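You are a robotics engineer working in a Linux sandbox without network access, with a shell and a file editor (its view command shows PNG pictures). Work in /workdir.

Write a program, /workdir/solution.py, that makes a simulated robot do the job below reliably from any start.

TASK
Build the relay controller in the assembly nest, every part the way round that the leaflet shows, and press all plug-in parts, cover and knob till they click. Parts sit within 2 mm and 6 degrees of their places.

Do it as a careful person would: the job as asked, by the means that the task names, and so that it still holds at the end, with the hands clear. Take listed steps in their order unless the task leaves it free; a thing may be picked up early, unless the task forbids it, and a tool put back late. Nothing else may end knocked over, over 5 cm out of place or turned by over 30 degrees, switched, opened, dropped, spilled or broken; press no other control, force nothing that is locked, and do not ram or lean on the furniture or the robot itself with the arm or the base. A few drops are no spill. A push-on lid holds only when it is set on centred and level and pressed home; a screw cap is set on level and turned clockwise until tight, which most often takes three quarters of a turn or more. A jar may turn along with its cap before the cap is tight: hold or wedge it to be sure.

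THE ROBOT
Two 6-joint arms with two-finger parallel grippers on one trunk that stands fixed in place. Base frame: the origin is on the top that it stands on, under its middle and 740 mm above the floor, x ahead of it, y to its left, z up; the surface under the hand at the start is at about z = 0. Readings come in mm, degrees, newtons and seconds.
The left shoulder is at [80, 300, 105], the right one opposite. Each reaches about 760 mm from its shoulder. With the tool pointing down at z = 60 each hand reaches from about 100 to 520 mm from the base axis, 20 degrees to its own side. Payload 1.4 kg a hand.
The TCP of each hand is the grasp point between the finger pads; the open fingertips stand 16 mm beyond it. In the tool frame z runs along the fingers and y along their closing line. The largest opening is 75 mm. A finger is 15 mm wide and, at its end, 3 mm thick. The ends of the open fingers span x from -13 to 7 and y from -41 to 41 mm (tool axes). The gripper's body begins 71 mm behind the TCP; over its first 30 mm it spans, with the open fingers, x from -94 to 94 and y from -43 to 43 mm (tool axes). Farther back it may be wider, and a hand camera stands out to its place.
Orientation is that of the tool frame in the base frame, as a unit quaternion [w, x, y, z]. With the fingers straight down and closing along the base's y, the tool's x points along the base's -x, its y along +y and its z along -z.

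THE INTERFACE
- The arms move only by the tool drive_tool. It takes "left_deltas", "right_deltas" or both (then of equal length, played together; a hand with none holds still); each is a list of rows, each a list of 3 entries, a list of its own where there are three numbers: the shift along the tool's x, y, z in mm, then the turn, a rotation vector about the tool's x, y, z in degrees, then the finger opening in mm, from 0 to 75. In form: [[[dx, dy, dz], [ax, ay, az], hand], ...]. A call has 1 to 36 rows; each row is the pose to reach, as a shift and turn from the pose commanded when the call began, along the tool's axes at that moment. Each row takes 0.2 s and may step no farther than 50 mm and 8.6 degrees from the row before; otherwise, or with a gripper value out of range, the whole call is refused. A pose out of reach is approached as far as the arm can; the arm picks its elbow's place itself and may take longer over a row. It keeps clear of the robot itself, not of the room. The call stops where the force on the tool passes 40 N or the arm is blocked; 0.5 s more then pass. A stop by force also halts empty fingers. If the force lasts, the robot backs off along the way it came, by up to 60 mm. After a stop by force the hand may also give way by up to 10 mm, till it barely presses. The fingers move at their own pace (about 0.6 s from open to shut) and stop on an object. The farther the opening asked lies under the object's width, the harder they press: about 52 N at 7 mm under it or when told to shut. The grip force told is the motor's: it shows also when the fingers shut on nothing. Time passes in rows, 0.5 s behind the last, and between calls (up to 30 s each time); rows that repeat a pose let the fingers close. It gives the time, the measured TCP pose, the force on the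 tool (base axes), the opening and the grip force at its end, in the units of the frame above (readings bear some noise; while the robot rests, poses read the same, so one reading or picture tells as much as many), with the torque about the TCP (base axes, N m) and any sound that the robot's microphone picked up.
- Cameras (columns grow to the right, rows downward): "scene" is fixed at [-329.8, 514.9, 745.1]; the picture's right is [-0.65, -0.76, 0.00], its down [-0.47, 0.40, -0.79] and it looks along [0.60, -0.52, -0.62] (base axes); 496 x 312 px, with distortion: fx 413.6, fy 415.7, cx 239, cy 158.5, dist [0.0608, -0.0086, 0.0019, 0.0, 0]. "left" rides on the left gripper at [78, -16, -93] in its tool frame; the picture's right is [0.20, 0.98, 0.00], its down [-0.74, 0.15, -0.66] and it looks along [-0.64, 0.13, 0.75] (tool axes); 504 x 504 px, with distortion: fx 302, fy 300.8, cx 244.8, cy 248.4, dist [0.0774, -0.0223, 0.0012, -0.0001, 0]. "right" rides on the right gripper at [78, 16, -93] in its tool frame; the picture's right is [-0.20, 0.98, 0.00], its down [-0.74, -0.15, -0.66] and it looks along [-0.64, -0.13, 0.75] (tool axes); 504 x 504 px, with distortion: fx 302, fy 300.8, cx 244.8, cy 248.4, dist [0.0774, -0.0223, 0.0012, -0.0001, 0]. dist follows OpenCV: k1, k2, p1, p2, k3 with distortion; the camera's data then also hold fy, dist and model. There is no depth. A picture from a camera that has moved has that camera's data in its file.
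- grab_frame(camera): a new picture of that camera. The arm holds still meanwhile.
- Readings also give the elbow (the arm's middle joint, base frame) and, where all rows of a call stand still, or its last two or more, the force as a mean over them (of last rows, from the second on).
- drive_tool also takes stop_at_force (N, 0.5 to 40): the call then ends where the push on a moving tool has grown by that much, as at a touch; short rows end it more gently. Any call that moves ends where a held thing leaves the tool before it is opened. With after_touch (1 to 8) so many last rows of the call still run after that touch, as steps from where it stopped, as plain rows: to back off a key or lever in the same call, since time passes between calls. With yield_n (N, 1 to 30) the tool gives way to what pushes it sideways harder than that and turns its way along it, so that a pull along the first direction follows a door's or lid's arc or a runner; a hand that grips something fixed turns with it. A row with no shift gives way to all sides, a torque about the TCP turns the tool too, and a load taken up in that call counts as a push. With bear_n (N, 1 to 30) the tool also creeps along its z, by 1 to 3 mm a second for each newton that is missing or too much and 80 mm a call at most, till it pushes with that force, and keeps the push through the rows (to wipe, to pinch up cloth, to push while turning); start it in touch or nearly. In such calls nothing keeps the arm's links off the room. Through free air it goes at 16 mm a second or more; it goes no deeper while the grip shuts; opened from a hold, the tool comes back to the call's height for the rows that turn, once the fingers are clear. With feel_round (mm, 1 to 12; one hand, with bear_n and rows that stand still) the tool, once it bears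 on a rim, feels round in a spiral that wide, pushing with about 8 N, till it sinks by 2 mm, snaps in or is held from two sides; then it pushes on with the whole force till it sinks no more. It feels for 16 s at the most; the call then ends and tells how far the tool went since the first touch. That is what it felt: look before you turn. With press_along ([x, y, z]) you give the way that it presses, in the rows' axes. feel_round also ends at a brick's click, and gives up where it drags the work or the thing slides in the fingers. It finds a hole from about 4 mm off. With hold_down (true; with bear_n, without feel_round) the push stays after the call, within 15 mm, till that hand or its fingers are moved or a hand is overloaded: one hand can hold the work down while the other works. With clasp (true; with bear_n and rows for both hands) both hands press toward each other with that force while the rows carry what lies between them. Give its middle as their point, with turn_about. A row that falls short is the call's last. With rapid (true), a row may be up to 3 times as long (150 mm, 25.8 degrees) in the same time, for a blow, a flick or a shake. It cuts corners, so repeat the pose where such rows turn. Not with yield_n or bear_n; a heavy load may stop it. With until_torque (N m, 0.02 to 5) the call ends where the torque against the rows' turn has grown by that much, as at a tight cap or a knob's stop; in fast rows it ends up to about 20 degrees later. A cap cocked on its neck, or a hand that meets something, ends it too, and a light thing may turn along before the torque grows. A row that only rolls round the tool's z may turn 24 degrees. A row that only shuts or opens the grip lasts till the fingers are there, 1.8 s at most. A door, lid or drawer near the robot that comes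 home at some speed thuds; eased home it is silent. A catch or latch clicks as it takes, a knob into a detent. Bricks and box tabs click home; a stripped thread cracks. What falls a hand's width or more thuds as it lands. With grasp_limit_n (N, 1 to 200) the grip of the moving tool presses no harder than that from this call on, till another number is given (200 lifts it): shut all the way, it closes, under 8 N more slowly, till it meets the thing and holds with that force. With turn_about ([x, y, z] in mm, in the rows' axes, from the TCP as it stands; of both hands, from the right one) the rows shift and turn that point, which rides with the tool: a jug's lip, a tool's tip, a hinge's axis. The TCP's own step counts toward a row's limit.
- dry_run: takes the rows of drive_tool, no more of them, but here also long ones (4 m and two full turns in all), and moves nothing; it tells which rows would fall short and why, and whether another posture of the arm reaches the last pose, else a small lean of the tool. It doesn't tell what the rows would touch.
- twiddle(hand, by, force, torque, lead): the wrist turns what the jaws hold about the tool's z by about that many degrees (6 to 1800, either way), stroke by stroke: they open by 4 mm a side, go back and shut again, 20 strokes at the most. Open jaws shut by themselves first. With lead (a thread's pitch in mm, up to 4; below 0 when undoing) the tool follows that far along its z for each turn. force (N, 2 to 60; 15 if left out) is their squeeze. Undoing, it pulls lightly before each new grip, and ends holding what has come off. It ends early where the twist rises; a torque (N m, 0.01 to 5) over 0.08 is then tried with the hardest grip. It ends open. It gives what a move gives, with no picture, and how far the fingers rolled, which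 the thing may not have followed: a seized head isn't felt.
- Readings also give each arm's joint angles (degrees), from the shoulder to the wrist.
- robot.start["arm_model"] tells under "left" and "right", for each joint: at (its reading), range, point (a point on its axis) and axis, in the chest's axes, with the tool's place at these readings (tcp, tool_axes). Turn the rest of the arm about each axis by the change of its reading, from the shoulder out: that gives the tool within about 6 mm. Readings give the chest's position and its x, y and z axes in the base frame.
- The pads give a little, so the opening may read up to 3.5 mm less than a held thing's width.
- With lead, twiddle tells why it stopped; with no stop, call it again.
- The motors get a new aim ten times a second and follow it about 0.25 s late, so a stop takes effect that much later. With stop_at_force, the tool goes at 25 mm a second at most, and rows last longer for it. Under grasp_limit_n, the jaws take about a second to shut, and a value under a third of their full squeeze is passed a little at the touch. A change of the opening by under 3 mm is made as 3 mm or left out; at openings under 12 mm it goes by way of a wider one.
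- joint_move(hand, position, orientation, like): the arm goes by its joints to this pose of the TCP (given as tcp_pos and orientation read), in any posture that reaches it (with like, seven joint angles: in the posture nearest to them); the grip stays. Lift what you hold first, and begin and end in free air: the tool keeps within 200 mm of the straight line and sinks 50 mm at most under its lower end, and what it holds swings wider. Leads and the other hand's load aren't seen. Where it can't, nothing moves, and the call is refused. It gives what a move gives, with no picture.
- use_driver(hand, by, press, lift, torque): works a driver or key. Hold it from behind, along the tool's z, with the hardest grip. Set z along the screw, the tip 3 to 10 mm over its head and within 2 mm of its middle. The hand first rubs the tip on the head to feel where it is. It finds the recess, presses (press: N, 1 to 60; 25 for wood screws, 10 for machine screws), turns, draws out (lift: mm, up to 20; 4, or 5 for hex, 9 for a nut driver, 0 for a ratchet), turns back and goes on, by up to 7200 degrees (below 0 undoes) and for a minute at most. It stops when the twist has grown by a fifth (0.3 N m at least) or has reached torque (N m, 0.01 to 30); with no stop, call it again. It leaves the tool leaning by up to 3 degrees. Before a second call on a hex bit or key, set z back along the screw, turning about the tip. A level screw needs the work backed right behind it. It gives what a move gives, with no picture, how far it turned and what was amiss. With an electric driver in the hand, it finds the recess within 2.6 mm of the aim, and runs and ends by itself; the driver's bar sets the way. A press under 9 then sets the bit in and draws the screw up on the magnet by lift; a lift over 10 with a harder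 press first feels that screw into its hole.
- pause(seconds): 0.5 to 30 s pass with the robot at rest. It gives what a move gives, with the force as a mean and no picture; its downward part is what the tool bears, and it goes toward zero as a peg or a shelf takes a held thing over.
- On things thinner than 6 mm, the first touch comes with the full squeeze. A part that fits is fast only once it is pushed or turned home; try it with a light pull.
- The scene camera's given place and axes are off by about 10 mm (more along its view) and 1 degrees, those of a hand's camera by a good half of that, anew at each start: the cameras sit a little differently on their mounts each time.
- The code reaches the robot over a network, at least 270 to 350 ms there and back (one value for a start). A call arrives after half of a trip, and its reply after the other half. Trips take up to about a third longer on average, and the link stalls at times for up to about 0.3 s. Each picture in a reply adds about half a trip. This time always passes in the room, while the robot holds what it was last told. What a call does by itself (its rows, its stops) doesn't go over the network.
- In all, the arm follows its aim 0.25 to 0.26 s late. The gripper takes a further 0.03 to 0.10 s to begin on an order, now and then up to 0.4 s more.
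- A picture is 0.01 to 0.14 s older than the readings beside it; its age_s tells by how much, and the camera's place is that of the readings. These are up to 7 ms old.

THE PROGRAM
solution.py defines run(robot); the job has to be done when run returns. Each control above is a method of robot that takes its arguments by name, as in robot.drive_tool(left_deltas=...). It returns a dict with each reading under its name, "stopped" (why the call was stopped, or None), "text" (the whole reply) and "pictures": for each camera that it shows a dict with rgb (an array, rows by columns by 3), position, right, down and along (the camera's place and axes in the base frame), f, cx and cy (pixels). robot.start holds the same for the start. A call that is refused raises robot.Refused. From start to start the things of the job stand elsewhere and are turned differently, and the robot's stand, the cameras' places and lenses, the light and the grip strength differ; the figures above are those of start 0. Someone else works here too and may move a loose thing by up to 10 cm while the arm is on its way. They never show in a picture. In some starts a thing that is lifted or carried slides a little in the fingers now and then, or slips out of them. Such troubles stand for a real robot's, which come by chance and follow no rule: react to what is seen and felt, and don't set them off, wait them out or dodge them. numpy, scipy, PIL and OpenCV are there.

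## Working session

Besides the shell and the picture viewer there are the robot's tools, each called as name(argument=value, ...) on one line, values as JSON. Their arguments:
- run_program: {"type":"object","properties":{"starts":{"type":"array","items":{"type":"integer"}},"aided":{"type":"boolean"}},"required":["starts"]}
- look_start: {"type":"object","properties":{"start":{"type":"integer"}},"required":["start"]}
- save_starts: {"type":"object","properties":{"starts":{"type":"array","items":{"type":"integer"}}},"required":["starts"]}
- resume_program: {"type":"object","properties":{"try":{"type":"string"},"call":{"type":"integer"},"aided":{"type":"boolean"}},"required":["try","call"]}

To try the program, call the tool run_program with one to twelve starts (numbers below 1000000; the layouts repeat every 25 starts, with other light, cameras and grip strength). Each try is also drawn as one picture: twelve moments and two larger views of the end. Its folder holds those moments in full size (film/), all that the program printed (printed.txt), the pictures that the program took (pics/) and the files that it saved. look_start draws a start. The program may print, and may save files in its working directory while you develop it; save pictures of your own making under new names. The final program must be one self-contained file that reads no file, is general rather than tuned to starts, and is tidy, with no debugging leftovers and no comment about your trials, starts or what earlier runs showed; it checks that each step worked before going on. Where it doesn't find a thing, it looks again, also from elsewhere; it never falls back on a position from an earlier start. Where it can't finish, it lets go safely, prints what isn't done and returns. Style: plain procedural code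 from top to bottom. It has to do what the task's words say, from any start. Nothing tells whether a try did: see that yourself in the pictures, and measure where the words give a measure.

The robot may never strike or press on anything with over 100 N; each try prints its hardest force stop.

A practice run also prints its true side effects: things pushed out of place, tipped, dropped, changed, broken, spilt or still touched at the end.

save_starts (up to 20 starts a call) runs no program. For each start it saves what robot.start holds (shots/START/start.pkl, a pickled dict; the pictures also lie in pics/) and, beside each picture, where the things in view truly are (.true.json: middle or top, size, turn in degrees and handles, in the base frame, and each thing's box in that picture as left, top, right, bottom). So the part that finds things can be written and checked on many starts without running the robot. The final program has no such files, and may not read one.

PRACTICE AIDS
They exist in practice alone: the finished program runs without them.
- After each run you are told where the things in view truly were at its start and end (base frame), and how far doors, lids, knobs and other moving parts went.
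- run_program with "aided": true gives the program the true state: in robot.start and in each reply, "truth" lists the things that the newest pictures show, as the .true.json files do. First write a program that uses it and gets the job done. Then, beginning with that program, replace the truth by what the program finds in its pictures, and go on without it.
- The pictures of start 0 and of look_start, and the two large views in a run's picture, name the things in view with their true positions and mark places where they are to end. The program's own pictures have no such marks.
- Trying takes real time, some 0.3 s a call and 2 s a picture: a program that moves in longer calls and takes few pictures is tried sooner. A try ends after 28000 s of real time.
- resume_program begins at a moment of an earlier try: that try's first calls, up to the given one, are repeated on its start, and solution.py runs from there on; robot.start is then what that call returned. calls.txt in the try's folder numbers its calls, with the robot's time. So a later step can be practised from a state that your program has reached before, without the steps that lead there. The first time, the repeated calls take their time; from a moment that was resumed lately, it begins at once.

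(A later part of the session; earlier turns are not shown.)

```bash
cd /workdir; cat src/80_planning.py src/35_bulk.py
```

```text
# ---------------------------------------------------------------- planning grasps
# A grasp is a dict: the tool's pose in the thing's frame, the width between the jaws, and a cost.

def pinches(aims, closing, width, angles, cost=0):
    """Grasps that put the pads on some points, close along x (0) or y (1) and lean by some angles from the top."""
    return [dict(tool=shift(*aim) @ yawed(90 - 90 * closing) @ pitched(angle) @ yawed(flip) @ DOWN @ shift(z=-11), width=width,
                 cost=cost + 0.3 * np.hypot(*aim[:2]) + 4 * any(aim[:2])) for aim in aims for angle in angles for flip in (0, 180)]


def toppler_grasps(kind):
    """Grasps of the top, with which the part can be built in, then of the middle and of the foot, then from top to foot."""
    half, top = SHAPES[kind]["half"], SHAPES[kind]["corners"][-1, 2]
    grasps = pinches([(x, 0, top - 3.5) for x in (0, -2.5, 2.5)], 1, 2 * half[1], range(-36, 37, 9))
    grasps += pinches([(0, 0, top - 1.5)], 1, 2 * half[1], range(-36, 37, 9), 10)
    grasps += pinches([(0, 0, top - 3.5)], 0, 2 * half[0], range(-36, 37, 9), 25)
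    grasps += [grasp for closing in (1, 0) for z, cost in [(top - 11, 0), (0.4 * top - 3.8, 3)]
               for grasp in pinches([(0, 0, z)], closing, 2 * half[closing], range(0, 360, 15), cost + 25 * (1 - closing))]
    return grasps + [dict(grasp, tool=shift(0, 10 if kind == "fuse" else 6.5, top / 2) @ hinge(0, np.pi / 2) @ grasp["tool"])
                     for grasp in pinches([(0, 0, 0)], 1, top, range(0, 360, 15), 80)]


LEANS = range(-60, 61, 10)
GRASPS = {kind: toppler_grasps(kind) for kind in TOPPLERS}
GRASPS.update(
    base=pinches([(x, 0, 7.5) for x in (0, -35, 35, -70, 70, -93, 93)], 1, 56, LEANS),
    board=pinches([(14.4, 0, 18)], 1, 27.4, LEANS) + pinches([(-88, 0, 11)], 1, 32, LEANS) + pinches([(88, 0, 11)], 1, 25, LEANS),
    cover=pinches([(x, 0, z) for x, z in ((0, 25), (-35, 25), (35, 25), (-64, 29), (64, 29), (-94, 8), (94, 8))], 1, 56, LEANS),
    display=pinches([(0, 0, 9.5)], 1, 44, LEANS) + pinches([(0, 0, 9.5), (0, -14, 9.5), (0, 14, 11)], 0, 40, LEANS, 10),
    knob=[dict(grasp, tool=yawed(yaw) @ grasp["tool"]) for yaw in range(0, 180, 20) for grasp in pinches([(0, 0, 10)], 1, 19.5, LEANS)])
HOVER = 32
KEEP_FREE = make_bulk([box(130, 50, (0, 50))], 500)


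def lean_of(T):
    """Degrees by which the tool leans from straight down."""
    return np.degrees(np.arccos(np.clip(-T[2, 2], -1, 1)))


def strain(hand, T, gap, table, ways, lenient=False):
    """How awkward it is for the tool to be at T and at some poses on its way there; None where it can't be."""
    if lean_of(T) > 66:
        return None
    postures = [joints_for(hand, P, 3 - 1.5 * lenient) for P in [T] + ways]
    if any(q is None for q in postures):
        return None
    room = min(leeway(gripper_bulks(hand, P, gap), table, 4) for P in [T] + ways)
    links, gripper = link_bulks(true_chain(hand, postures[0])), gripper_bulks(hand, T, gap)
    if (room < 0.9 - lenient or leeway(links[2:], table) < 5 or leeway(gripper, table_of(links[:2])) < 8
            or leeway(gripper + links, table_of([(PILLARS[OTHER[hand]], np.eye(4))])) < 15):
        return None
    return 0.6 * lean_of(T) + 2 * max(0, 15 - min(map(spare, postures))) + 3 * (4 - room)


def ways_to_take(thing, T, hands=tuple(SIDE)):
    """The ways in which a thing at T can be taken, the best first: grasps with their hand and opening."""
    table, own = surroundings([thing]), table_of([(SHAPES[thing["kind"]]["bulk"], np.eye(4))])
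    ways = []
    for grasp, hand in itertools.product(GRASPS[thing["kind"]], hands):
        tool = T @ grasp["tool"]
        if lean_of(tool) > 66 or joints_for(hand, tool @ shift(z=-2), 2) is None:
            continue
        for back, extra in [(0, 13), (2, 13), (0, 7), (2, 7), (3.5, 10)]:
            local = grasp["tool"] @ shift(z=-back)
            if leeway(gripper_bulks(hand, T @ local, grasp["width"] + extra)[:4], table, 2) > 0.9:
                cost = strain(hand, T @ local, grasp["width"] + extra, table, [T @ local @ shift(z=-HOVER), raised(T @ local, 25)])
                if cost is not None and leeway(gripper_bulks(hand, local, grasp["width"] + 2), own) > 0.2:
                    ways.append(dict(grasp, tool=local, hand=hand, opening=grasp["width"] + extra,
                                     cost=grasp["cost"] + cost + 2 * back + 13 - extra + NOW["chance"].uniform(0, NOW["doubt"])))
                break
    return sorted(ways, key=lambda way: way["cost"])


def way_held(hand):
    thing = NOW["held"][hand]
    return dict(hand=hand, tool=inverse(thing["grip"]), width=thing["width"], cost=0, held=True)


def placing_strain(thing, way, T, height):
    """The strain of lowering a thing that is held in some way to T, from some height, and of letting go of it there."""
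    tool = T @ way["tool"]
    return strain(way["hand"], tool, way["width"] + 6, surroundings([thing]), [raised(tool, height), tool @ shift(z=-20)], "held" in way)


def seating_strain(thing, way, seat, height):
    """The strain of building a thing in, or None if it can't be built in as it is held."""
    tool, pads, lenient = seat @ way["tool"], moved(way["tool"], np.array([0, 0, 11])), "held" in way
    stretched = distance_from_shoulder(seat[:3, 3], [way["hand"]]) > 480 + NOW["doubt"]
    if stretched or lean_of(tool) > 38 + 8 * lenient or np.hypot(*pads[:2]) > 37 + 8 * lenient:
        return None
    table, gripper = surroundings([thing]), gripper_bulks(way["hand"], tool, way["width"] - 3)
    room, body_room = leeway(gripper[:4], table, 6), leeway(gripper[4:], table, 20)
    cost = placing_strain(thing, way, seat, height) if room > 1.8 - 0.8 * lenient and body_room > 8 - 5 * lenient else None
    sight = np.linspace(raised(seat, 8)[:, 3], (tool @ camera_seat(way["hand"]))[:, 3], 40)[3:]
    hidden = (table @ sight.T).max(1).min() < 2.5
    return cost if cost is None else cost + 8 * (6 - room) + 2 * (20 - body_room) + 15 * hidden


MEETING_PLACES = [(290, 0, 190), (240, 0, 220), (300, 70, 170), (300, -70, 170), (340, 0, 240)]


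def meeting(thing, giving, taking):
    """Where a thing can pass from one hand to the other, or None."""
    giver, taker = giving["hand"], taking["hand"]
    for back in (0, 12, HOVER):
        if leeway(gripper_bulks(taker, taking["tool"] @ shift(z=-back), taking["width"] + 10),
                  table_of(gripper_bulks(giver, giving["tool"], giving["width"])), 6) < (2.5 if "held" in giving else 4):
            return None
    options = []
    for place, stance in itertools.product(MEETING_PLACES, STANCES):
        T = pose(stance[:3, :3] @ taking["tool"][:3, :3].T, place)
        if lean_of(T @ giving["tool"]) < 105:
            postures = [unchain(giver, T @ giving["tool"]), unchain(taker, T @ taking["tool"])]
            if all(q is not None and spare(q) > 6 for q in postures):
                options.append((-min(25, *map(spare, postures)) + 0.01 * stride(postures[0], PARKINGS[0]), len(options), T))
    table = surroundings([thing], 20)
    for _, _, T in sorted(options)[:25]:
        postures = [(way["hand"], joints_for(way["hand"], T @ way["tool"] @ shift(z=-back), 4))
                    for way in (giving, taking) for back in (0, HOVER + 5)]
        if all(q is not None and arm_leeways(hand, q, table).min() > 20 for hand, q in postures):
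            links = [link_bulks(true_chain(hand, q)) for hand, q in postures[::2]]
            if min(leeway(links[k], table_of(arm_bulks(*postures[2 - 2 * k]))) for k in (0, 1)) > 25:
                return T
    return None


def plan_carry(thing, ways, seat, height):
    """One of some ways to hold a thing that gets it into its seat, and where and how to pass it on if that is needed."""
    direct = [(way["cost"] + 2 * cost, k, cost) for k, way in enumerate(ways)
              for cost in [seating_strain(thing, way, seat, height)] if cost is not None]
    _, best, least = min(direct, default=(0, None, np.inf))
    if thing["kind"] in TOPPLERS and not (direct and NOW["held"]) and least > 35:
        takers = [dict(grasp, hand=hand, opening=grasp["width"] + 10) for grasp in GRASPS[thing["kind"]][:72] for hand in SIDE]
        takers = [dict(way, cost=way["cost"] + cost + NOW["chance"].uniform(0, NOW["doubt"] / 2))
                  for way in takers for cost in [seating_strain(thing, way, seat, height)] if cost is not None and cost < least - 25]
        pairs = [(giving, taking) for giving in ways for taking in takers if giving["hand"] != taking["hand"] and giving["cost"] < 75]
        for giving, taking in sorted(pairs, key=lambda pair: pair[0]["cost"] + 2 * pair[1]["cost"])[:400]:
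            place = meeting(thing, giving, taking)
            if place is not None:
                return giving, place, taking
    return (ways[best], None, None) if direct else None


def free_places(thing, rest):
    """Poses in which a thing could rest on the mat, clear of the nest and of everything else; the handiest first."""
    shape, nest = SHAPES[thing["kind"]], NOW["things"]["nest"]["pose"]
    table = np.vstack([surroundings([thing], -100), table_of([(KEEP_FREE, nest)])])
    places = []
    for x, y, yaw in NOW["chance"].uniform((170, -450, 0), (560, 450, 360), (700, 3)):
        T = shift(x, y) @ yawed(yaw) @ shift(*-moved(rest, shape["middle"])[:2]) @ rest
        room = leeway([(shape["bulk"], T)], table, 50)
        if room > 14 and (np.abs(moved(inverse(nest) @ T, shape["middle"])[:2] + (0, 55)) < (450, 185)).all():
            places.append((abs(x - 330) + 0.6 * abs(y) - 5 * room, len(places), T))
    return [T for _, _, T in sorted(places)]


def plan_move(thing, ways, seat, height):
    """One of some ways to hold a thing and a free place to lay it: one from which it can go to its seat, if possible."""
    moves = []
    for T in free_places(thing, min(RESTS[thing["kind"]], key=lambda rest: lean_of(rest @ ways[0]["tool"]) - 30 * (rest[2, 0] != 0))):
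        if len(moves) < 30 and sum(apart(T, tried)[0] < 70 for _, tried in moves) < 3:
            move = next(((way, raised(T, drop)) for drop in (0, 2.5, 5) for way in ways
                         if placing_strain(thing, way, raised(T, drop), 25) is not None), None)
            if move and plan_carry(thing, ways_to_take(thing, T), seat, height):
                return move
            moves += [move] if move else []
    return min(moves, key=lambda move: abs(move[1][1, 3]), default=None)


def plan_release(thing, way):
    """The way that a thing is held in, and a free place to set it down, with the tool upright or as it is, even if it topples there."""
    for turn in (DOWN @ inverse(way["tool"]), pose(thing["pose"][:3, :3])):
        lowest = np.vstack([moved(turn @ way["tool"], np.array([0, 0, 18])), (turn @ SHAPES[thing["kind"]]["bulk"]["skin"])[:3].T])[:, 2].min()
        for T in free_places(thing, raised(turn, 1.5 - lowest)):
            if placing_strain(thing, way, T, 25) is not None:
                return way, T
    return None


def top_of(thing):
    """The spot on a thing to press on."""
    shape, T = SHAPES[thing["kind"]], thing["pose"]
    spot = {"board": (14.4, 0, 26.3), "display": (0, 11, 20.3)}.get(thing["kind"])
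    return moved(T, np.array(spot)) if spot else np.append(middle_of(thing)[:2], moved(T, shape["corners"])[:, 2].max())


def plan_touch(thing, spot, step, leans):
    """The best hand and tool pose that put the shut fingertips on a spot of a thing and can then go some step, or None."""
    table, own = surroundings([thing]), table_of([(SHAPES[thing["kind"]]["bulk"], thing["pose"])])
    options = []
    for hand, lean, bearing, roll in itertools.product(SIDE, leans, (0, -20, 20, -50, 50, -90, 90, 180), range(0, 360, 30)):
        heading = np.degrees(np.arctan2(spot[1] - 300 * SIDE[hand], spot[0] - 60))
        T = shift(*spot) @ yawed(heading + bearing) @ pitched(-lean) @ yawed(roll) @ DOWN @ shift(z=-16)
        q = unchain(hand, T)
        if q is not None and spare(q) > -3:
            options.append((0.5 * lean + 2 * max(0, 15 - spare(q)) + NOW["chance"].uniform(0, 1 + NOW["doubt"]), hand, T))
    for _, hand, T in sorted(options, key=lambda option: option[0]):
        tools = [raised(T, 3), raised(T, 20), shift(*step) @ raised(T, 3)]
        postures = [joints_for(hand, tool, 1) for tool in tools]
        gripper = gripper_bulks(hand, raised(T, 7), 0)
        tips, rest = leeway(gripper[0:4:2], own), leeway(gripper[1:4:2] + gripper[4:], own)
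        if 0 < tips < rest - 1.5 and all(q is not None and arm_leeways(hand, q, table, 5, 0).min() > 3 for q in postures):
            return hand, T
    return None


def plan_drag(thing):
    """A hand, a pose of its shut fingertips on a thing, and a step that drags the thing toward the open mat; or None.

    The fingertips creep forward on the thing. So that a tall one doesn't tip, they start behind its middle and go only a short way.
    """
    bulk, T, table = SHAPES[thing["kind"]]["bulk"], thing["pose"], surroundings([thing], -100)
    room, steps = leeways([(bulk, T)], table, 6), []
    for angle, length in itertools.product(np.radians(range(0, 360, 20)), (40, 75)):
        step = length * np.array([np.cos(angle), np.sin(angle), 0])
        across = {"cover": abs(step @ T[:3, 1]), "knob": length}.get(thing["kind"], 0)
        if across < 41 and all((leeways([(bulk, shift(*step * part) @ T)], table, 6) > room - 1).all() for part in (0.25, 0.5, 0.75, 1)):
            far, back = distance_from_shoulder(middle_of(thing) + step), moved(inverse(NOW["things"]["nest"]["pose"]), middle_of(thing) + step)[1]
            cost = max(far - 350, 250 - far, 0) + 0.7 * max(back - 100, 0) - leeway([(bulk, shift(*step) @ T)], table, 70)
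            steps.append((cost + NOW["chance"].uniform(0, NOW["doubt"]), step))
    trail = {"cover": 19, "knob": 6}.get(thing["kind"], 3)
    for _, step in sorted(steps, key=lambda option: option[0])[:8]:
        spots = [top_of(thing) - trail * unit(step) + along * T[:3, 0] for along in ((0, -50, 50) if thing["kind"] == "cover" else (0,))]
        touch = plan_touch(thing, min(spots, key=distance_from_shoulder), step, (0, 15, 30, 42, 50, 56, 62, 68, 75))
        if touch:
            return *touch, step
    return None
# ---------------------------------------------------------------- keeping clear
# What moves is a list of (bulk, pose). What it must keep clear of is a table of planes, 12 for each convex solid.

LINKS = [(frame, make_bulk([cloud], 45, 8)) for frame, cloud in [
    (0, box(40, 40, (-90, 35))), (1, box(33, 40, (-33, 297))), (2, box(33, 38, 33) + box((-90, -30), 33, (30, 70))),
    (2, box((-90, -30), 36, (30, 275))), (3, box((-98, 35), 33, (20, 105))), (4, box(32, 32, (-30, 60)))]]
FIXTURES = make_bulk([box((14, 86), span(300 * side, 100), (0, 22)) for side in (-1, 1)]
                     + [drum(0, 0, 54, (0, 75), 10), drum(0, 0, 34, (0, 900), 8)], 200, 3)
PILLARS = {hand: make_bulk([drum(60, 300 * side, 60, (0, 420), 10)], 200) for hand, side in SIDE.items()}
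FLOOR = make_bulk([box(2000, 2000, (-100, 0))], 4000)
WALL = make_bulk([box(2000, (100, 200), 2000)], 4000)
MARK = make_bulk([box((-125, -111), 10, (7, 9))])
RAIL = make_bulk([box((-94, 7), 43, (-84, -64)), box((-80, 2), 43, (-102, -84))], 18, 3)
MOTOR = make_bulk([drum(-44, 0, 31, (-170, -100), 10)], 25, 4)
LENS = make_bulk([box(12, 12, (-28, 2))], 10, 3)
STALK = make_bulk([box((-16, 78), 6, (-122, -104))], 15, 3)


def finger_bulks(side):
    sections = [[(x, side * y, z) for x in (back, 6.7) for y in (inner, outer)] for z, back, inner, outer in FINGER + [(-74, -94, 4.5, 25)]]
    clouds = [a + b for a, b in zip(sections, sections[1:])]
    return make_bulk(clouds[:3], 4), make_bulk([clouds[3], clouds[4], clouds[5] + clouds[6]], 12, 1)


FINGERS = [(bulk, side) for side in (-1, 1) for bulk in finger_bulks(side)]


def link_bulks(frames):
    return [(bulk, frames[frame]) for frame, bulk in LINKS]


def gripper_bulks(hand, T, gap):
    """The four pieces of the fingers, then the rest of a gripper whose tool is at T."""
    return ([(bulk, T @ shift(y=side * gap / 2)) for bulk, side in FINGERS]
            + [(RAIL, T), (MOTOR, T), (LENS, T @ camera_seat(hand)), (STALK, T @ shift(y=-10 * SIDE[hand]))])


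def held_bulks(hand, T):
    thing = NOW["held"].get(hand)
    return [(SHAPES[thing["kind"]]["bulk"], T @ thing["grip"])] if thing else []


def arm_bulks(hand, q, gap=None):
    frames = true_chain(hand, q)
    return gripper_bulks(hand, frames[-1], NOW["gap"][hand] if gap is None else gap) + held_bulks(hand, frames[-1]) + link_bulks(frames)


def table_of(placed):
    return np.vstack([bulk["planes"] @ inverse(T) for bulk, T in placed])


def surroundings(skip=(), floor=0):
    """The table of the mat, the robot's fixed parts, the wall behind the leaflet and all things at rest but those to skip.

    The leaflet is only card: the more often a step has failed, the nearer to it the hands may come.
    """
    tables = [table_of([(FLOOR, shift(z=floor)), (FIXTURES, np.eye(4))])]
    for thing in NOW["things"].values():
        if not any(thing is other for other in [*skip, *NOW["held"].values()]):
            tables.append(table_of([(SHAPES[thing["kind"]]["bulk"], thing["pose"])]))
            if thing["kind"] == "leaflet":
                tables[-1:] = tables[-1] + (0, 0, 0, NOW["doubt"] / 5), table_of([(WALL, thing["pose"])])
    return np.vstack(tables)


def leeways(movers, table, most=30.0):
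    """For each solid of a table, about how near the movers come to it, up to most."""
    gaps = np.full(len(table), float(most))
    for bulk, T in movers:
        near = np.flatnonzero((table @ (T @ bulk["middle"])).max(1) < bulk["radius"] + most)
        if len(near):
            gaps[near] = np.minimum(gaps[near], (table[near] @ T @ bulk["skin"]).max(1).min(1) - bulk["padding"])
    return gaps


def leeway(movers, table, most=30.0):
    return leeways(movers, table, most).min()


def arm_leeways(hand, q, table, most=30.0, gap=None):
    """leeways() of a whole arm, with those of its hand from its own shoulder and upper arm at the end."""
    movers = arm_bulks(hand, q, gap)
    return np.append(leeways(movers[:-6] + movers[-4:], table, most), leeways(movers[:-6], table_of(movers[-6:-4]), most))
```

```bash
cd /workdir/dev; cat t_pecks.py | head -40; for s in 403 404 407 408 409 410 413 414 417 418 423 424; do echo -n "$s: "; awk '/mark lined|MARK lined|lined /{n++} /built /{printf "%s ", n; n=0} END{print ""}' ../runs/024_start$s/dbg.txt; done; grep -c . ../runs/024_start423/dbg.txt; grep -n "lined" ../runs/024_start423/dbg.txt | head -3
```

```text
from dbg import *
import sys,gc
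for spec in sys.argv[1:]:
    run,n=map(int,spec.split(':'))
    M=marks(run,n)
    for i,(tag,c,st,raw) in enumerate(M):
        if tag.startswith('held') and i+1<len(M) and M[i+1][0].startswith('lined'):
            j=i+1
            while j<len(M) and M[j][0].startswith('lined'): j+=1
            enter(M[i+1][2]); hand=next(iter(NOW['held'])); name=tag[5:]; s=seat_of(name)[:3,3]
            print('%d %4d %-8s %s d %3.0f lean %2.0f elbow %3.0f pecks %2d %s'%(n,c,name[:8],hand[0],np.hypot(s[0]-80,s[1]-300*SIDE[hand]),lean_of(tool_pose(hand)),np.degrees(NOW['joints'][hand][2]),j-i-1,M[j][0][:5] if j<len(M) else ''),flush=True)
    del M; gc.collect()
403: 1 1 4 1 2 1 1 1 1 1 1 
404: 1 1 1 1 3 1 1 1 1 1 1 
407: 1 1 1 1 5 1 1 1 1 1 1 
408: 1 1 1 1 1 1 1 1 1 1 1 
409: 1 1 1 1 1 2 1 1 
410: 1 1 1 1 1 5 1 2 3 1 1 
413: 1 1 3 1 1 2 1 1 1 1 1 
414: 1 1 1 1 1 1 1 1 1 1 1 
417: 1 1 1 3 2 1 1 
418: 1 1 1 1 1 2 1 1 1 1 1 
423: 1 1 1 1 2 1 1 1 1 1 22 
424: 1 2 1 1 1 1 1 1 1 1 1 
685
39:  82   174 ## lined base real 300 cpu 41
78: 141   275 ## lined board real 437 cpu 60
113: 186   354 ## lined yellow relay real 553 cpu 68
```

```bash
cd /workdir; cat src/30_shapes.py | sed -n 1,195p
```

```text
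# ---------------------------------------------------------------- shapes
# A shape is a set of coloured convex solids with its origin in the middle of its underside.
# Parts share the nest's axes: x along it, away from the yellow mark, and y away from its label.

COLOURS = {"mat": (135, 180, 172), "pale": (205, 205, 205), "dark": (45, 48, 55), "yellow": (230, 198, 55),
           "orange": (205, 120, 42), "red": (200, 55, 50), "teal": (45, 164, 170), "green": (65, 170, 104),
           "pcb": (40, 105, 85), "blue": (25, 70, 130), "pink": (240, 178, 196),
           "hole": (5, 5, 5), "steel": (180, 185, 188), "digits": (60, 58, 62), "grey": (70, 78, 88)}
PAINTS = list(COLOURS)
PALETTE = np.array(list(COLOURS.values()), float)


def box(x, y, z):
    """Corners of a box; each extent is a pair, or one number for as much to both sides of zero."""
    return list(itertools.product(*[(-e, e) if np.isscalar(e) else e for e in (x, y, z)]))


def span(middle, half):
    return middle - half, middle + half


def drum(x, y, radius, z, sides=20):
    angles = np.arange(sides) * 2 * np.pi / sides
    return [(x + radius * np.cos(a), y + radius * np.sin(a), height) for a in angles for height in z]


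def patch(x, y, z):
    return box(x, y, (z - 0.1, z + 0.05))


def pin(half, y, top, tip=(1, 0.4, 1.5)):
    return box(half, y, (tip[2], top + 0.1)) + box(half - tip[0], (y[0] + tip[1], y[1] - tip[1]), (0, 0))


def ring(x, half_x, half_y, profile):
    """Four bars round a rectangle; the profile gives (distance in from the outside, height)."""
    return [bar for s in (-1, 1) for bar in (
        [(x + s * (half_x - d), y, z) for y in (-half_y, half_y) for d, z in profile],
        [(x + u, s * (half_y - d), z) for u in (-half_x, half_x) for d, z in profile])]


def nest_solids():
    stop = [(0, 8), (7.4, 8), (7.4, 15.3), (2.45, 15.3), (0, 12.8)]
    solids = [(box(124.7, 44.8, (7.9, 8)), "pale"), (patch((-123, -113), 8, 8), "yellow")]
    solids += [([(sx * x, sy * (28.6 + d), z) for x in (62, 110) for d, z in stop], "dark")
               for sx in (-1, 1) for sy in (-1, 1)]
    return solids + [([(sx * (102.6 + d), y, z) for y in ys for d, z in stop], "dark")
                     for sx, ys in ((1, (-28.6, 28.6)), (-1, (10, 28.6)), (-1, (-28.6, -10)))]


def base_solids():
    bars = [box(102, 28, (0, 2))] + ring(0, 102, 28, [(0, 0), (5, 0), (5, 8.7), (0, 8.7)])
    bars += ring(0, 99.1, 25.1, [(0, 8.7), (0, 12.45), (2.1, 14), (2.1, 8.7)])
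    bars += [box(span(x, 4), 23.1, (1, 6)) for x in (-74, -25, 25, 74)]
    bars += [drum(x, -16, 2, (1, 9.6), 8) + [(x, -16, 12)] for x in (-74, 74)]
    return [(bar, "grey") for bar in bars] + [(box((-110.7, -102), 7.7, (0.3, 5.4)), "yellow")]


def board_solids():
    solids = [(box(96, 22, (1.5, 1.6)), "blue"), (box(span(-88, 6), 16, (1.6, 18)), "green"),
              (box(span(88, 6), 12.5, (1.6, 18)), "orange"), (box(span(14.4, 10.8), 13.7, (1.6, 26.3)), "dark")]
    solids += [(box(span(x, 3.5), 15, (1.6, 22)), "dark") for x in (34, 62)]
    rim = [(0, 8), (2.2, 8), (2.2, 9.1), (0.3, 11.3), (0, 11.3)]
    for x, half_x, half_y, slot, ys in [(x, 9.1, 17.2, 4, (-10, 3, 10)) for x in RELAY_XS] + [(FUSE_X, 7.3, 18.8, 3, (-10, 10))]:
        solids += [(bar, "dark") for bar in [box(span(x, half_x), half_y, (1.6, 8))] + ring(x, half_x, half_y, rim)]
        solids += [(patch(span(x, slot), span(y, 1.2), 8), "hole") for y in ys]
    return solids


def cover_solids():
    solids = [(box(102, 28, (0, 13.75)), "pale"), (box(73, 28, (0, 38.3)), "pale"), (patch((-66, 22), 22, 38.3), "blue"),
              (patch((30.3, 66.2), (0.6, 20.6), 38.3), "dark"), (drum(48, -12, 5.3, (38.2, 38.35), 16), "dark")]
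    solids += [(patch(x, 17.3, 13.75), "dark") for x in ((80.6, 95.2), (-95.2, -80.6))]
    return solids + [(box(span(-62.8 + 6 * k, 1), 28.05, (16.8, 29.7)), "dark") for k in range(9)]


def relay_solids(paint):
    return ([(box(6.1, 14.3, (6.1, 29.8)), paint), (patch(6.05, (-13.6, -8.4), 29.8), "pale")]
            + [(pin(3.5, span(y, 0.75), 6), "steel") for y in (-10, 3, 10)])


def fuse_solids():
    return [(box(4.7, 16, (5.7, 27)), "red")] + [(pin(3, span(y, 0.5), 5.7), "steel") for y in (-10, 10)]


def plug_solids(paint, half, prongs, poles):
    solids = [(box(6.4, half, (8.2, 27)), paint)] + [(pin(3, y, 8.2, (0.6, 0.6, 1.2)), paint) for y in prongs]
    for y in (np.arange(poles) - (poles - 1) / 2) * 7.6:
        solids += [(box((6.3, 6.45), span(y, 2.5), (15.4, 20)), "hole"), (drum(0, y, 2.6, (26.9, 27.1), 10), "steel")]
    return solids


def display_solids():
    return [(box(20, 22, (8, 9.6)), "pcb"), (box(15.8, (3, 18.8), (9.6, 20.3)), "steel"), (patch(15.6, (3.2, 18.6), 20.3), "digits"),
            (box(6, (-18, -6), (9.6, 15.2)), "steel"), (drum(0, -12, 2.8, (15.2, 35), 12), "steel"),
            (box(span(-14, 0.5), 12, (0, 8)), "dark"), (box(span(14, 0.5), 12, (0, 8)), "dark")]


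def finger_solids(gap):
    sections = [[(x, gap / 2 + y, z) for x in (back, 6.7 - 0.5 * (z == 16)) for y in (inner, outer)]
                for z, back, inner, outer in FINGER]
    return [([(x, s * y, z) for x, y, z in a + b], "dark") for a, b in zip(sections, sections[1:]) for s in (-1, 1)]


def hull(points):
    """The planes and the edges of the convex solid round some points."""
    shell = ConvexHull(points)
    planes, face = np.unique(np.round(shell.equations, 5) + 0.0, axis=0, return_inverse=True)
    edges = {tuple(sorted(np.delete(corners, k))) for i, corners in enumerate(shell.simplices) for k in range(3)
             if face[i] != face[shell.neighbors[i, k]]}
    return planes, shell.points[np.array(sorted(edges))]


def make_bulk(clouds, step=12.0, padding=0.0):
    """Tables for keeping some convex clouds of points clear of others, by padding at least."""
    clouds = [np.array(cloud, float) for cloud in clouds]
    corners, skin = np.vstack(clouds), []
    for shell in map(ConvexHull, clouds):
        for triangle in shell.points[shell.simplices]:
            count = int(np.ptp(triangle, axis=0).max() / step * 1.5) + 1
            i, j = np.tril_indices(count + 1)
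            skin.append(np.column_stack([count - i, i - j, j]) / count @ triangle)
    skin = np.vstack(skin)
    skin = np.vstack([corners, skin[np.unique(np.round(skin / step), axis=0, return_index=True)[1]]])
    middle = (corners.min(0) + corners.max(0)) / 2
    return dict(clouds=clouds, planes=np.array([np.resize(hull(cloud)[0], (12, 4)) for cloud in clouds]) - (0, 0, 0, padding),
                skin=np.vstack([skin.T, np.ones(len(skin))]), middle=np.append(middle, 1), padding=padding,
                radius=np.linalg.norm(corners - middle, axis=1).max() + padding)


def make_shape(solids, step, body=None, bulk=None):
    """Tables for drawing a shape, for finding it in pictures and for keeping clear of it.

    body is the box that its outline follows; bulk are simpler solids to keep clear of.
    """
    corners = np.vstack([points for points, _ in solids])
    body = corners if body is None else np.array(body, float)
    low, high = body.min(0), body.max(0)
    hulls = [hull(np.array(points, float)) for points, _ in solids]
    shape = dict(planes=np.array([np.vstack([planes] + [(0, 0, 0, -1)] * (24 - len(planes))) for planes, _ in hulls]),
                 paint=np.array([PAINTS.index(paint) for _, paint in solids]), middle=(low + high) / 2, half=(high - low) / 2,
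                 corners=np.array(box(*zip(corners.min(0), corners.max(0)))), radius=np.linalg.norm(high - low) / 2)
    shape["bulk"] = make_bulk([shape["corners"]] if bulk is None else bulk, 12 * step)
    dots = []
    for a, b in np.vstack([edges for _, edges in hulls]):
        length = np.linalg.norm(b - a)
        count = max(1, int(length / step))
        along = (np.arange(count)[:, None] + 0.5) / count
        dots.append(np.hstack([a + (b - a) * along, np.tile((b - a) / length, (count, 1)), np.minimum(along, 1 - along) * length]))
    shape["dots"] = np.vstack(dots)
    return shape


def joined(members):
    """One shape, for fitting only, of several (shape, pose)."""
    dots = [np.hstack([moved(T, shape["dots"][:, :3]), shape["dots"][:, 3:6] @ T[:3, :3].T, shape["dots"][:, 6:]]) for shape, T in members]
    return dict(planes=np.vstack([shape["planes"] @ inverse(T) for shape, T in members]), dots=np.vstack(dots),
                paint=np.concatenate([shape["paint"] for shape, _ in members]), middle=np.zeros(3))


# Finger sections in the tool frame: z, x of the sloping back, and y of the inner and outer face.
FINGER = [(16, -4.4, 0.1, 2.4), (14, -6, 0, 3.1), (0, -18.6, 0.1, 5.5), (-11.5, -28.9, 0.8, 7.6),
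          (-30, -45.6, 1.9, 15.4), (-50, -68, 3.1, 23.8), (-62, -94, 4.5, 25)]
RELAY_XS, FUSE_X = (-59, -41, -23), -6.5
LEAFLET = [(x, y, z) for x in (-210, 210) for y, z in ((-96.5, 0), (38, 265), (40, 264), (-94.5, 0))]

SHAPES = {
    "nest": make_shape(nest_solids(), 1.2, box(124.7, 44.8, (0, 8)), [box(124.7, 44.8, (0, 8))] + [s for s, _ in nest_solids()[2:]]),
    "base": make_shape(base_solids(), 1.2, box(102, 28, (0, 10))),
    "board": make_shape(board_solids(), 0.8, box(96, 22, (0, 10)), [box(96, 22, (0, 1.6))] + [s for s, _ in board_solids()[1:6]]
                        + [box((-68, 1), 18.8, (0, 11.3))]),
    "cover": make_shape(cover_solids(), 1.0, None, [s for s, _ in cover_solids()[:2]]),
    "yellow relay": make_shape(relay_solids("yellow"), 0.5, box(6.25, 14.5, (6, 30))),
    "teal relay": make_shape(relay_solids("teal"), 0.5, box(6.25, 14.5, (6, 30))),
    "fuse": make_shape(fuse_solids(), 0.5, box(4.7, 16, (5.7, 27))),
    "orange plug": make_shape(plug_solids("orange", 12, [(-10, -3.7), (-0.6, 9.8)], 3), 0.5),
    "green plug": make_shape(plug_solids("green", 15.5, [(-13.3, -6.9), (-3.9, 13.4)], 4), 0.5),
    "display": make_shape(display_solids(), 0.5, box(20, 22, (8, 12)), [box(20, 22, (0, 9.6)), box(15.8, (3, 18.8), (9, 20.3)),
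                                                                        box(3, span(-12, 3), (9, 35))]),
    "knob": make_shape([(drum(0, 0, 9.65, (0, 15.7)), "dark"), (drum(0, 0, 7.75, (15.6, 15.8)), "pale")], 0.5),
    "tray": make_shape([(box(88, 56, (0, 14)), "pale"), (patch(85, 53, 14), "pink")], 2.0),
    "bin": make_shape([(box(75, 55, (0, 60)), "dark")], 2.0),
    "leaflet": make_shape([(LEAFLET, "pale")], 3.0, None, [[(x, y - 5, z) for x, y, z in LEAFLET] + box(210, (0, 96.5), (0, 0))]),
}
PALM = make_shape([(box((-94, 7), 41, (-84, -64)), "dark"), (drum(-44, 0, 31, (-170, -84), 10), "dark")], 20)
FINGER_SHAPES = {}


def finger_shape(gap):
    gap = -1.4 if gap < 0.5 else round(gap * 4) / 4
    if gap not in FINGER_SHAPES:
        shape = make_shape(finger_solids(gap), 0.7, None, [box(1, 1, 1)])
        shape["dots"] = shape["dots"][(shape["dots"][:, 2] > -46) & (shape["dots"][:, 0] > -42)]
        FINGER_SHAPES[gap] = shape
    return FINGER_SHAPES[gap]
```

```bash
cd /workdir/runs/024_start414; ls; tail -32 dbg.txt; tail -5 calls.txt | cut -c1-250; cat printed.txt | tail; cat /workdir/dev/logger.py; ls /workdir/exp
```

```text
calls.txt
dbg.txt
film
film.png
log.pkl
pics
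printed.txt
solution.py
 601  1178    settled 1 [0.22 1.01 0.8 ]
 604  1182    closed [-0.2  0.3  0.9 -0.1 -0.  -0.1] 30.1 31.0
 607  1185    held q 0.66 [0.66] [-2.2  0.4  0.9 -1.   2.7  0.8] 12
 607  1185 carry green plug ('left', 0) None
 607  1185 ## held green plug real 1814 cpu 164
 609  1195    short by 9
 614  1205    reg l.nest 287/325 l.base 192/219 l.board 2/10 l.green 50/96 r.nest 569/728 r.base 355/404 r.board 2/9 r.green 34/44 [0.5 1.4 0.2] [-2.5  7.5  1.5] [ 0.2 -0.5  0. ] [-0. -0. -0.] [-2.  -0.5  4.2]
 614  1205    held q 0.57 [0.49, 0.73] [ 0.9 -0.7 -0.3  0.2 -0.3  0. ] 16
 614  1205    reg l.nest 272/308 l.base 196/223 l.board 3/10 l.green 46/90 r.nest 567/729 r.base 355/405 r.board 2/9 r.green 30/39 [ 0.1 -0.1 -0.3] [0. 0. 0.] [ 0.1 -0.2  0. ] [ 0. -0. -0.] [0.3 0.3 0.4]
 614  1205    watch [-2.   1.9 22.6 -0.6 -0.9 -0.1]
 615  1211    settled 0 [ 0.15 -0.68 -0.15]
 617  1211    reg l.nest 242/275 l.base 192/219 l.green 43/94 r.nest 562/730 r.base 355/406 r.board 4/9 r.green 35/46 [-0.4 -1.4  0. ] [-0.  0.  0.] [ 0.1 -0.1  0. ] [-0.1  0.  -0. ] [-0.7 -0.1  0.3]
 617  1211    held q 0.60 [0.51, 0.79] [ 0.4 -0.3  0.1  0.2 -0.7 -0.3] 16
 617  1211    reg l.nest 241/274 l.base 192/219 l.green 42/94 r.nest 564/730 r.base 356/407 r.board 3/8 r.green 35/46 [ 0. -0. -0.] [-0. -0.  0.] [ 0.1 -0.   0. ] [-0.1  0.  -0. ] [-0.   0.1  0.4]
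 617  1211    watch [-0.7 -1.1 18.7 -0.4 -0.4  0.3]
 622  1220    settled 4 [-0.77 -0.11  0.25]
 622  1220 aim [0. 0.]
 622  1220 ## lined green plug real 1867 cpu 171
 625  1222    reg l.nest 244/277 l.base 192/220 l.green 59/112 r.nest 580/732 r.base 353/403 r.board 4/8 r.green 25/33 [-0.1  1.4  0.8] [ 0.1 -0.1 -0.2] [-0. -0.  0.] [-0.1  0.  -0. ] [0.7 0.1 0.2]
 625  1222    held q 0.66 [0.62, 0.74] [ 0.1 -0.4  0.2  2.2  5.9  1.3] 16
 625  1222    reg l.nest 244/277 l.base 191/219 l.green 48/94 r.nest 580/731 r.base 353/402 r.board 3/8 r.green 32/44 [ 0.1 -0.1  0. ] [-0.   0.  -0.1] [ 0.1 -0.1  0. ] [-0.  0. -0.] [ 0.6 -0.   0. ]
 625  1222    watch [-0.7 -1.8  8.3 -2.8  2.2 -0.9]
 626  1228    push 22 [4.0, 0.0, 24.8]
 627  1230       heard snap
 630  1231    reg l.nest 288/435 l.base 84/253 l.board 6/16 l.green 76/132 r.nest 576/731 r.base 112/409 r.board 2/8 r.green 20/57 [ 5.3  2.2 -5.9] [-0.1 -0.  -0.1] [ 0.1 -0.7 -0. ] [0. 0. 0.] [1.2 1.7 2.1]
 630  1231    held q 0.57 [0.68, 0.39] [-6.7  1.6 10.7 -2.7  3.6 -1.9] 16
 630  1231    reg l.nest 283/413 l.base 122/269 l.board 2/18 l.green 87/130 r.nest 574/728 r.base 120/403 r.green 20/59 [ 1.6  0.7 -4.2] [-0.1  0.1 -0.1] [ 0.1 -1.1  0. ] [ 0.  -0.1  0. ] [-1.7  0.6  2.9]
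 630  1231    watch [21.4 -3.1  8.6 -4.8  0.3  0.7]
 630  1231 final green plug [21.38 -3.05  8.6 ]
 630  1231 ## final green plug real 1907 cpu 178
 632  1238 ## built green plug real 1917 cpu 178
 635  1249 ## end real 1925 cpu 178
631 1237.2 s drive_tool
632 1238.5 s drive_tool
633 1245.5 s drive_tool
634 1248.2 s drive_tool
635 1249.3 s drive_tool
The relay controller is built.
# ---- development logging
import pickle as _pk, time as _tm, traceback as _tb
np.set_printoptions(precision=2,suppress=True,linewidth=200)
class Logged:
    def __init__(s,r): s.r=r; s.start=r.start; s.Refused=r.Refused; s.n=0; s.f=open('log.pkl','wb'); _pk.dump(('start',{},r.start),s.f); s.t0=_tm.time()
    def mark(s,tag):
        _pk.dump(('mark',dict(tag=tag,call=s.n),{k:v for k,v in NOW.items() if k!='robot'}),s.f); s.f.flush()
        say('##',tag,'real',round(_tm.time()-s.t0),'cpu',round(_tm.process_time()))
    def __getattr__(s,name):
        def f(**k):
            try: r=getattr(s.r,name)(**k)
            except s.Refused as e:
                _pk.dump((name,k,str(e)),s.f); s.f.flush(); say('REFUSED',name,e); raise
            s.n+=1; _pk.dump((name,k,r),s.f); s.f.flush(); return r
        return f
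def restore(robot,run,start,tag):
    f=open(f'/workdir/runs/{run:03d}_start{start}/log.pkl','rb')
    while True:
        n,k,r=_pk.load(f)
        if n=='mark' and k['tag']==tag: break
    NOW.clear(); NOW.update(r,robot=robot); robot.n=k['call']
_dbg=open('dbg.txt','w')
def say(*a): print('%4d %5.0f'%(NOW['robot'].n,NOW['reply']['t']),*a,file=_dbg,flush=True)
def mark(tag): NOW['robot'].mark(tag)
drag.py
feel.py
fine.py
first.py
full.py
looks.py
survey.py
```

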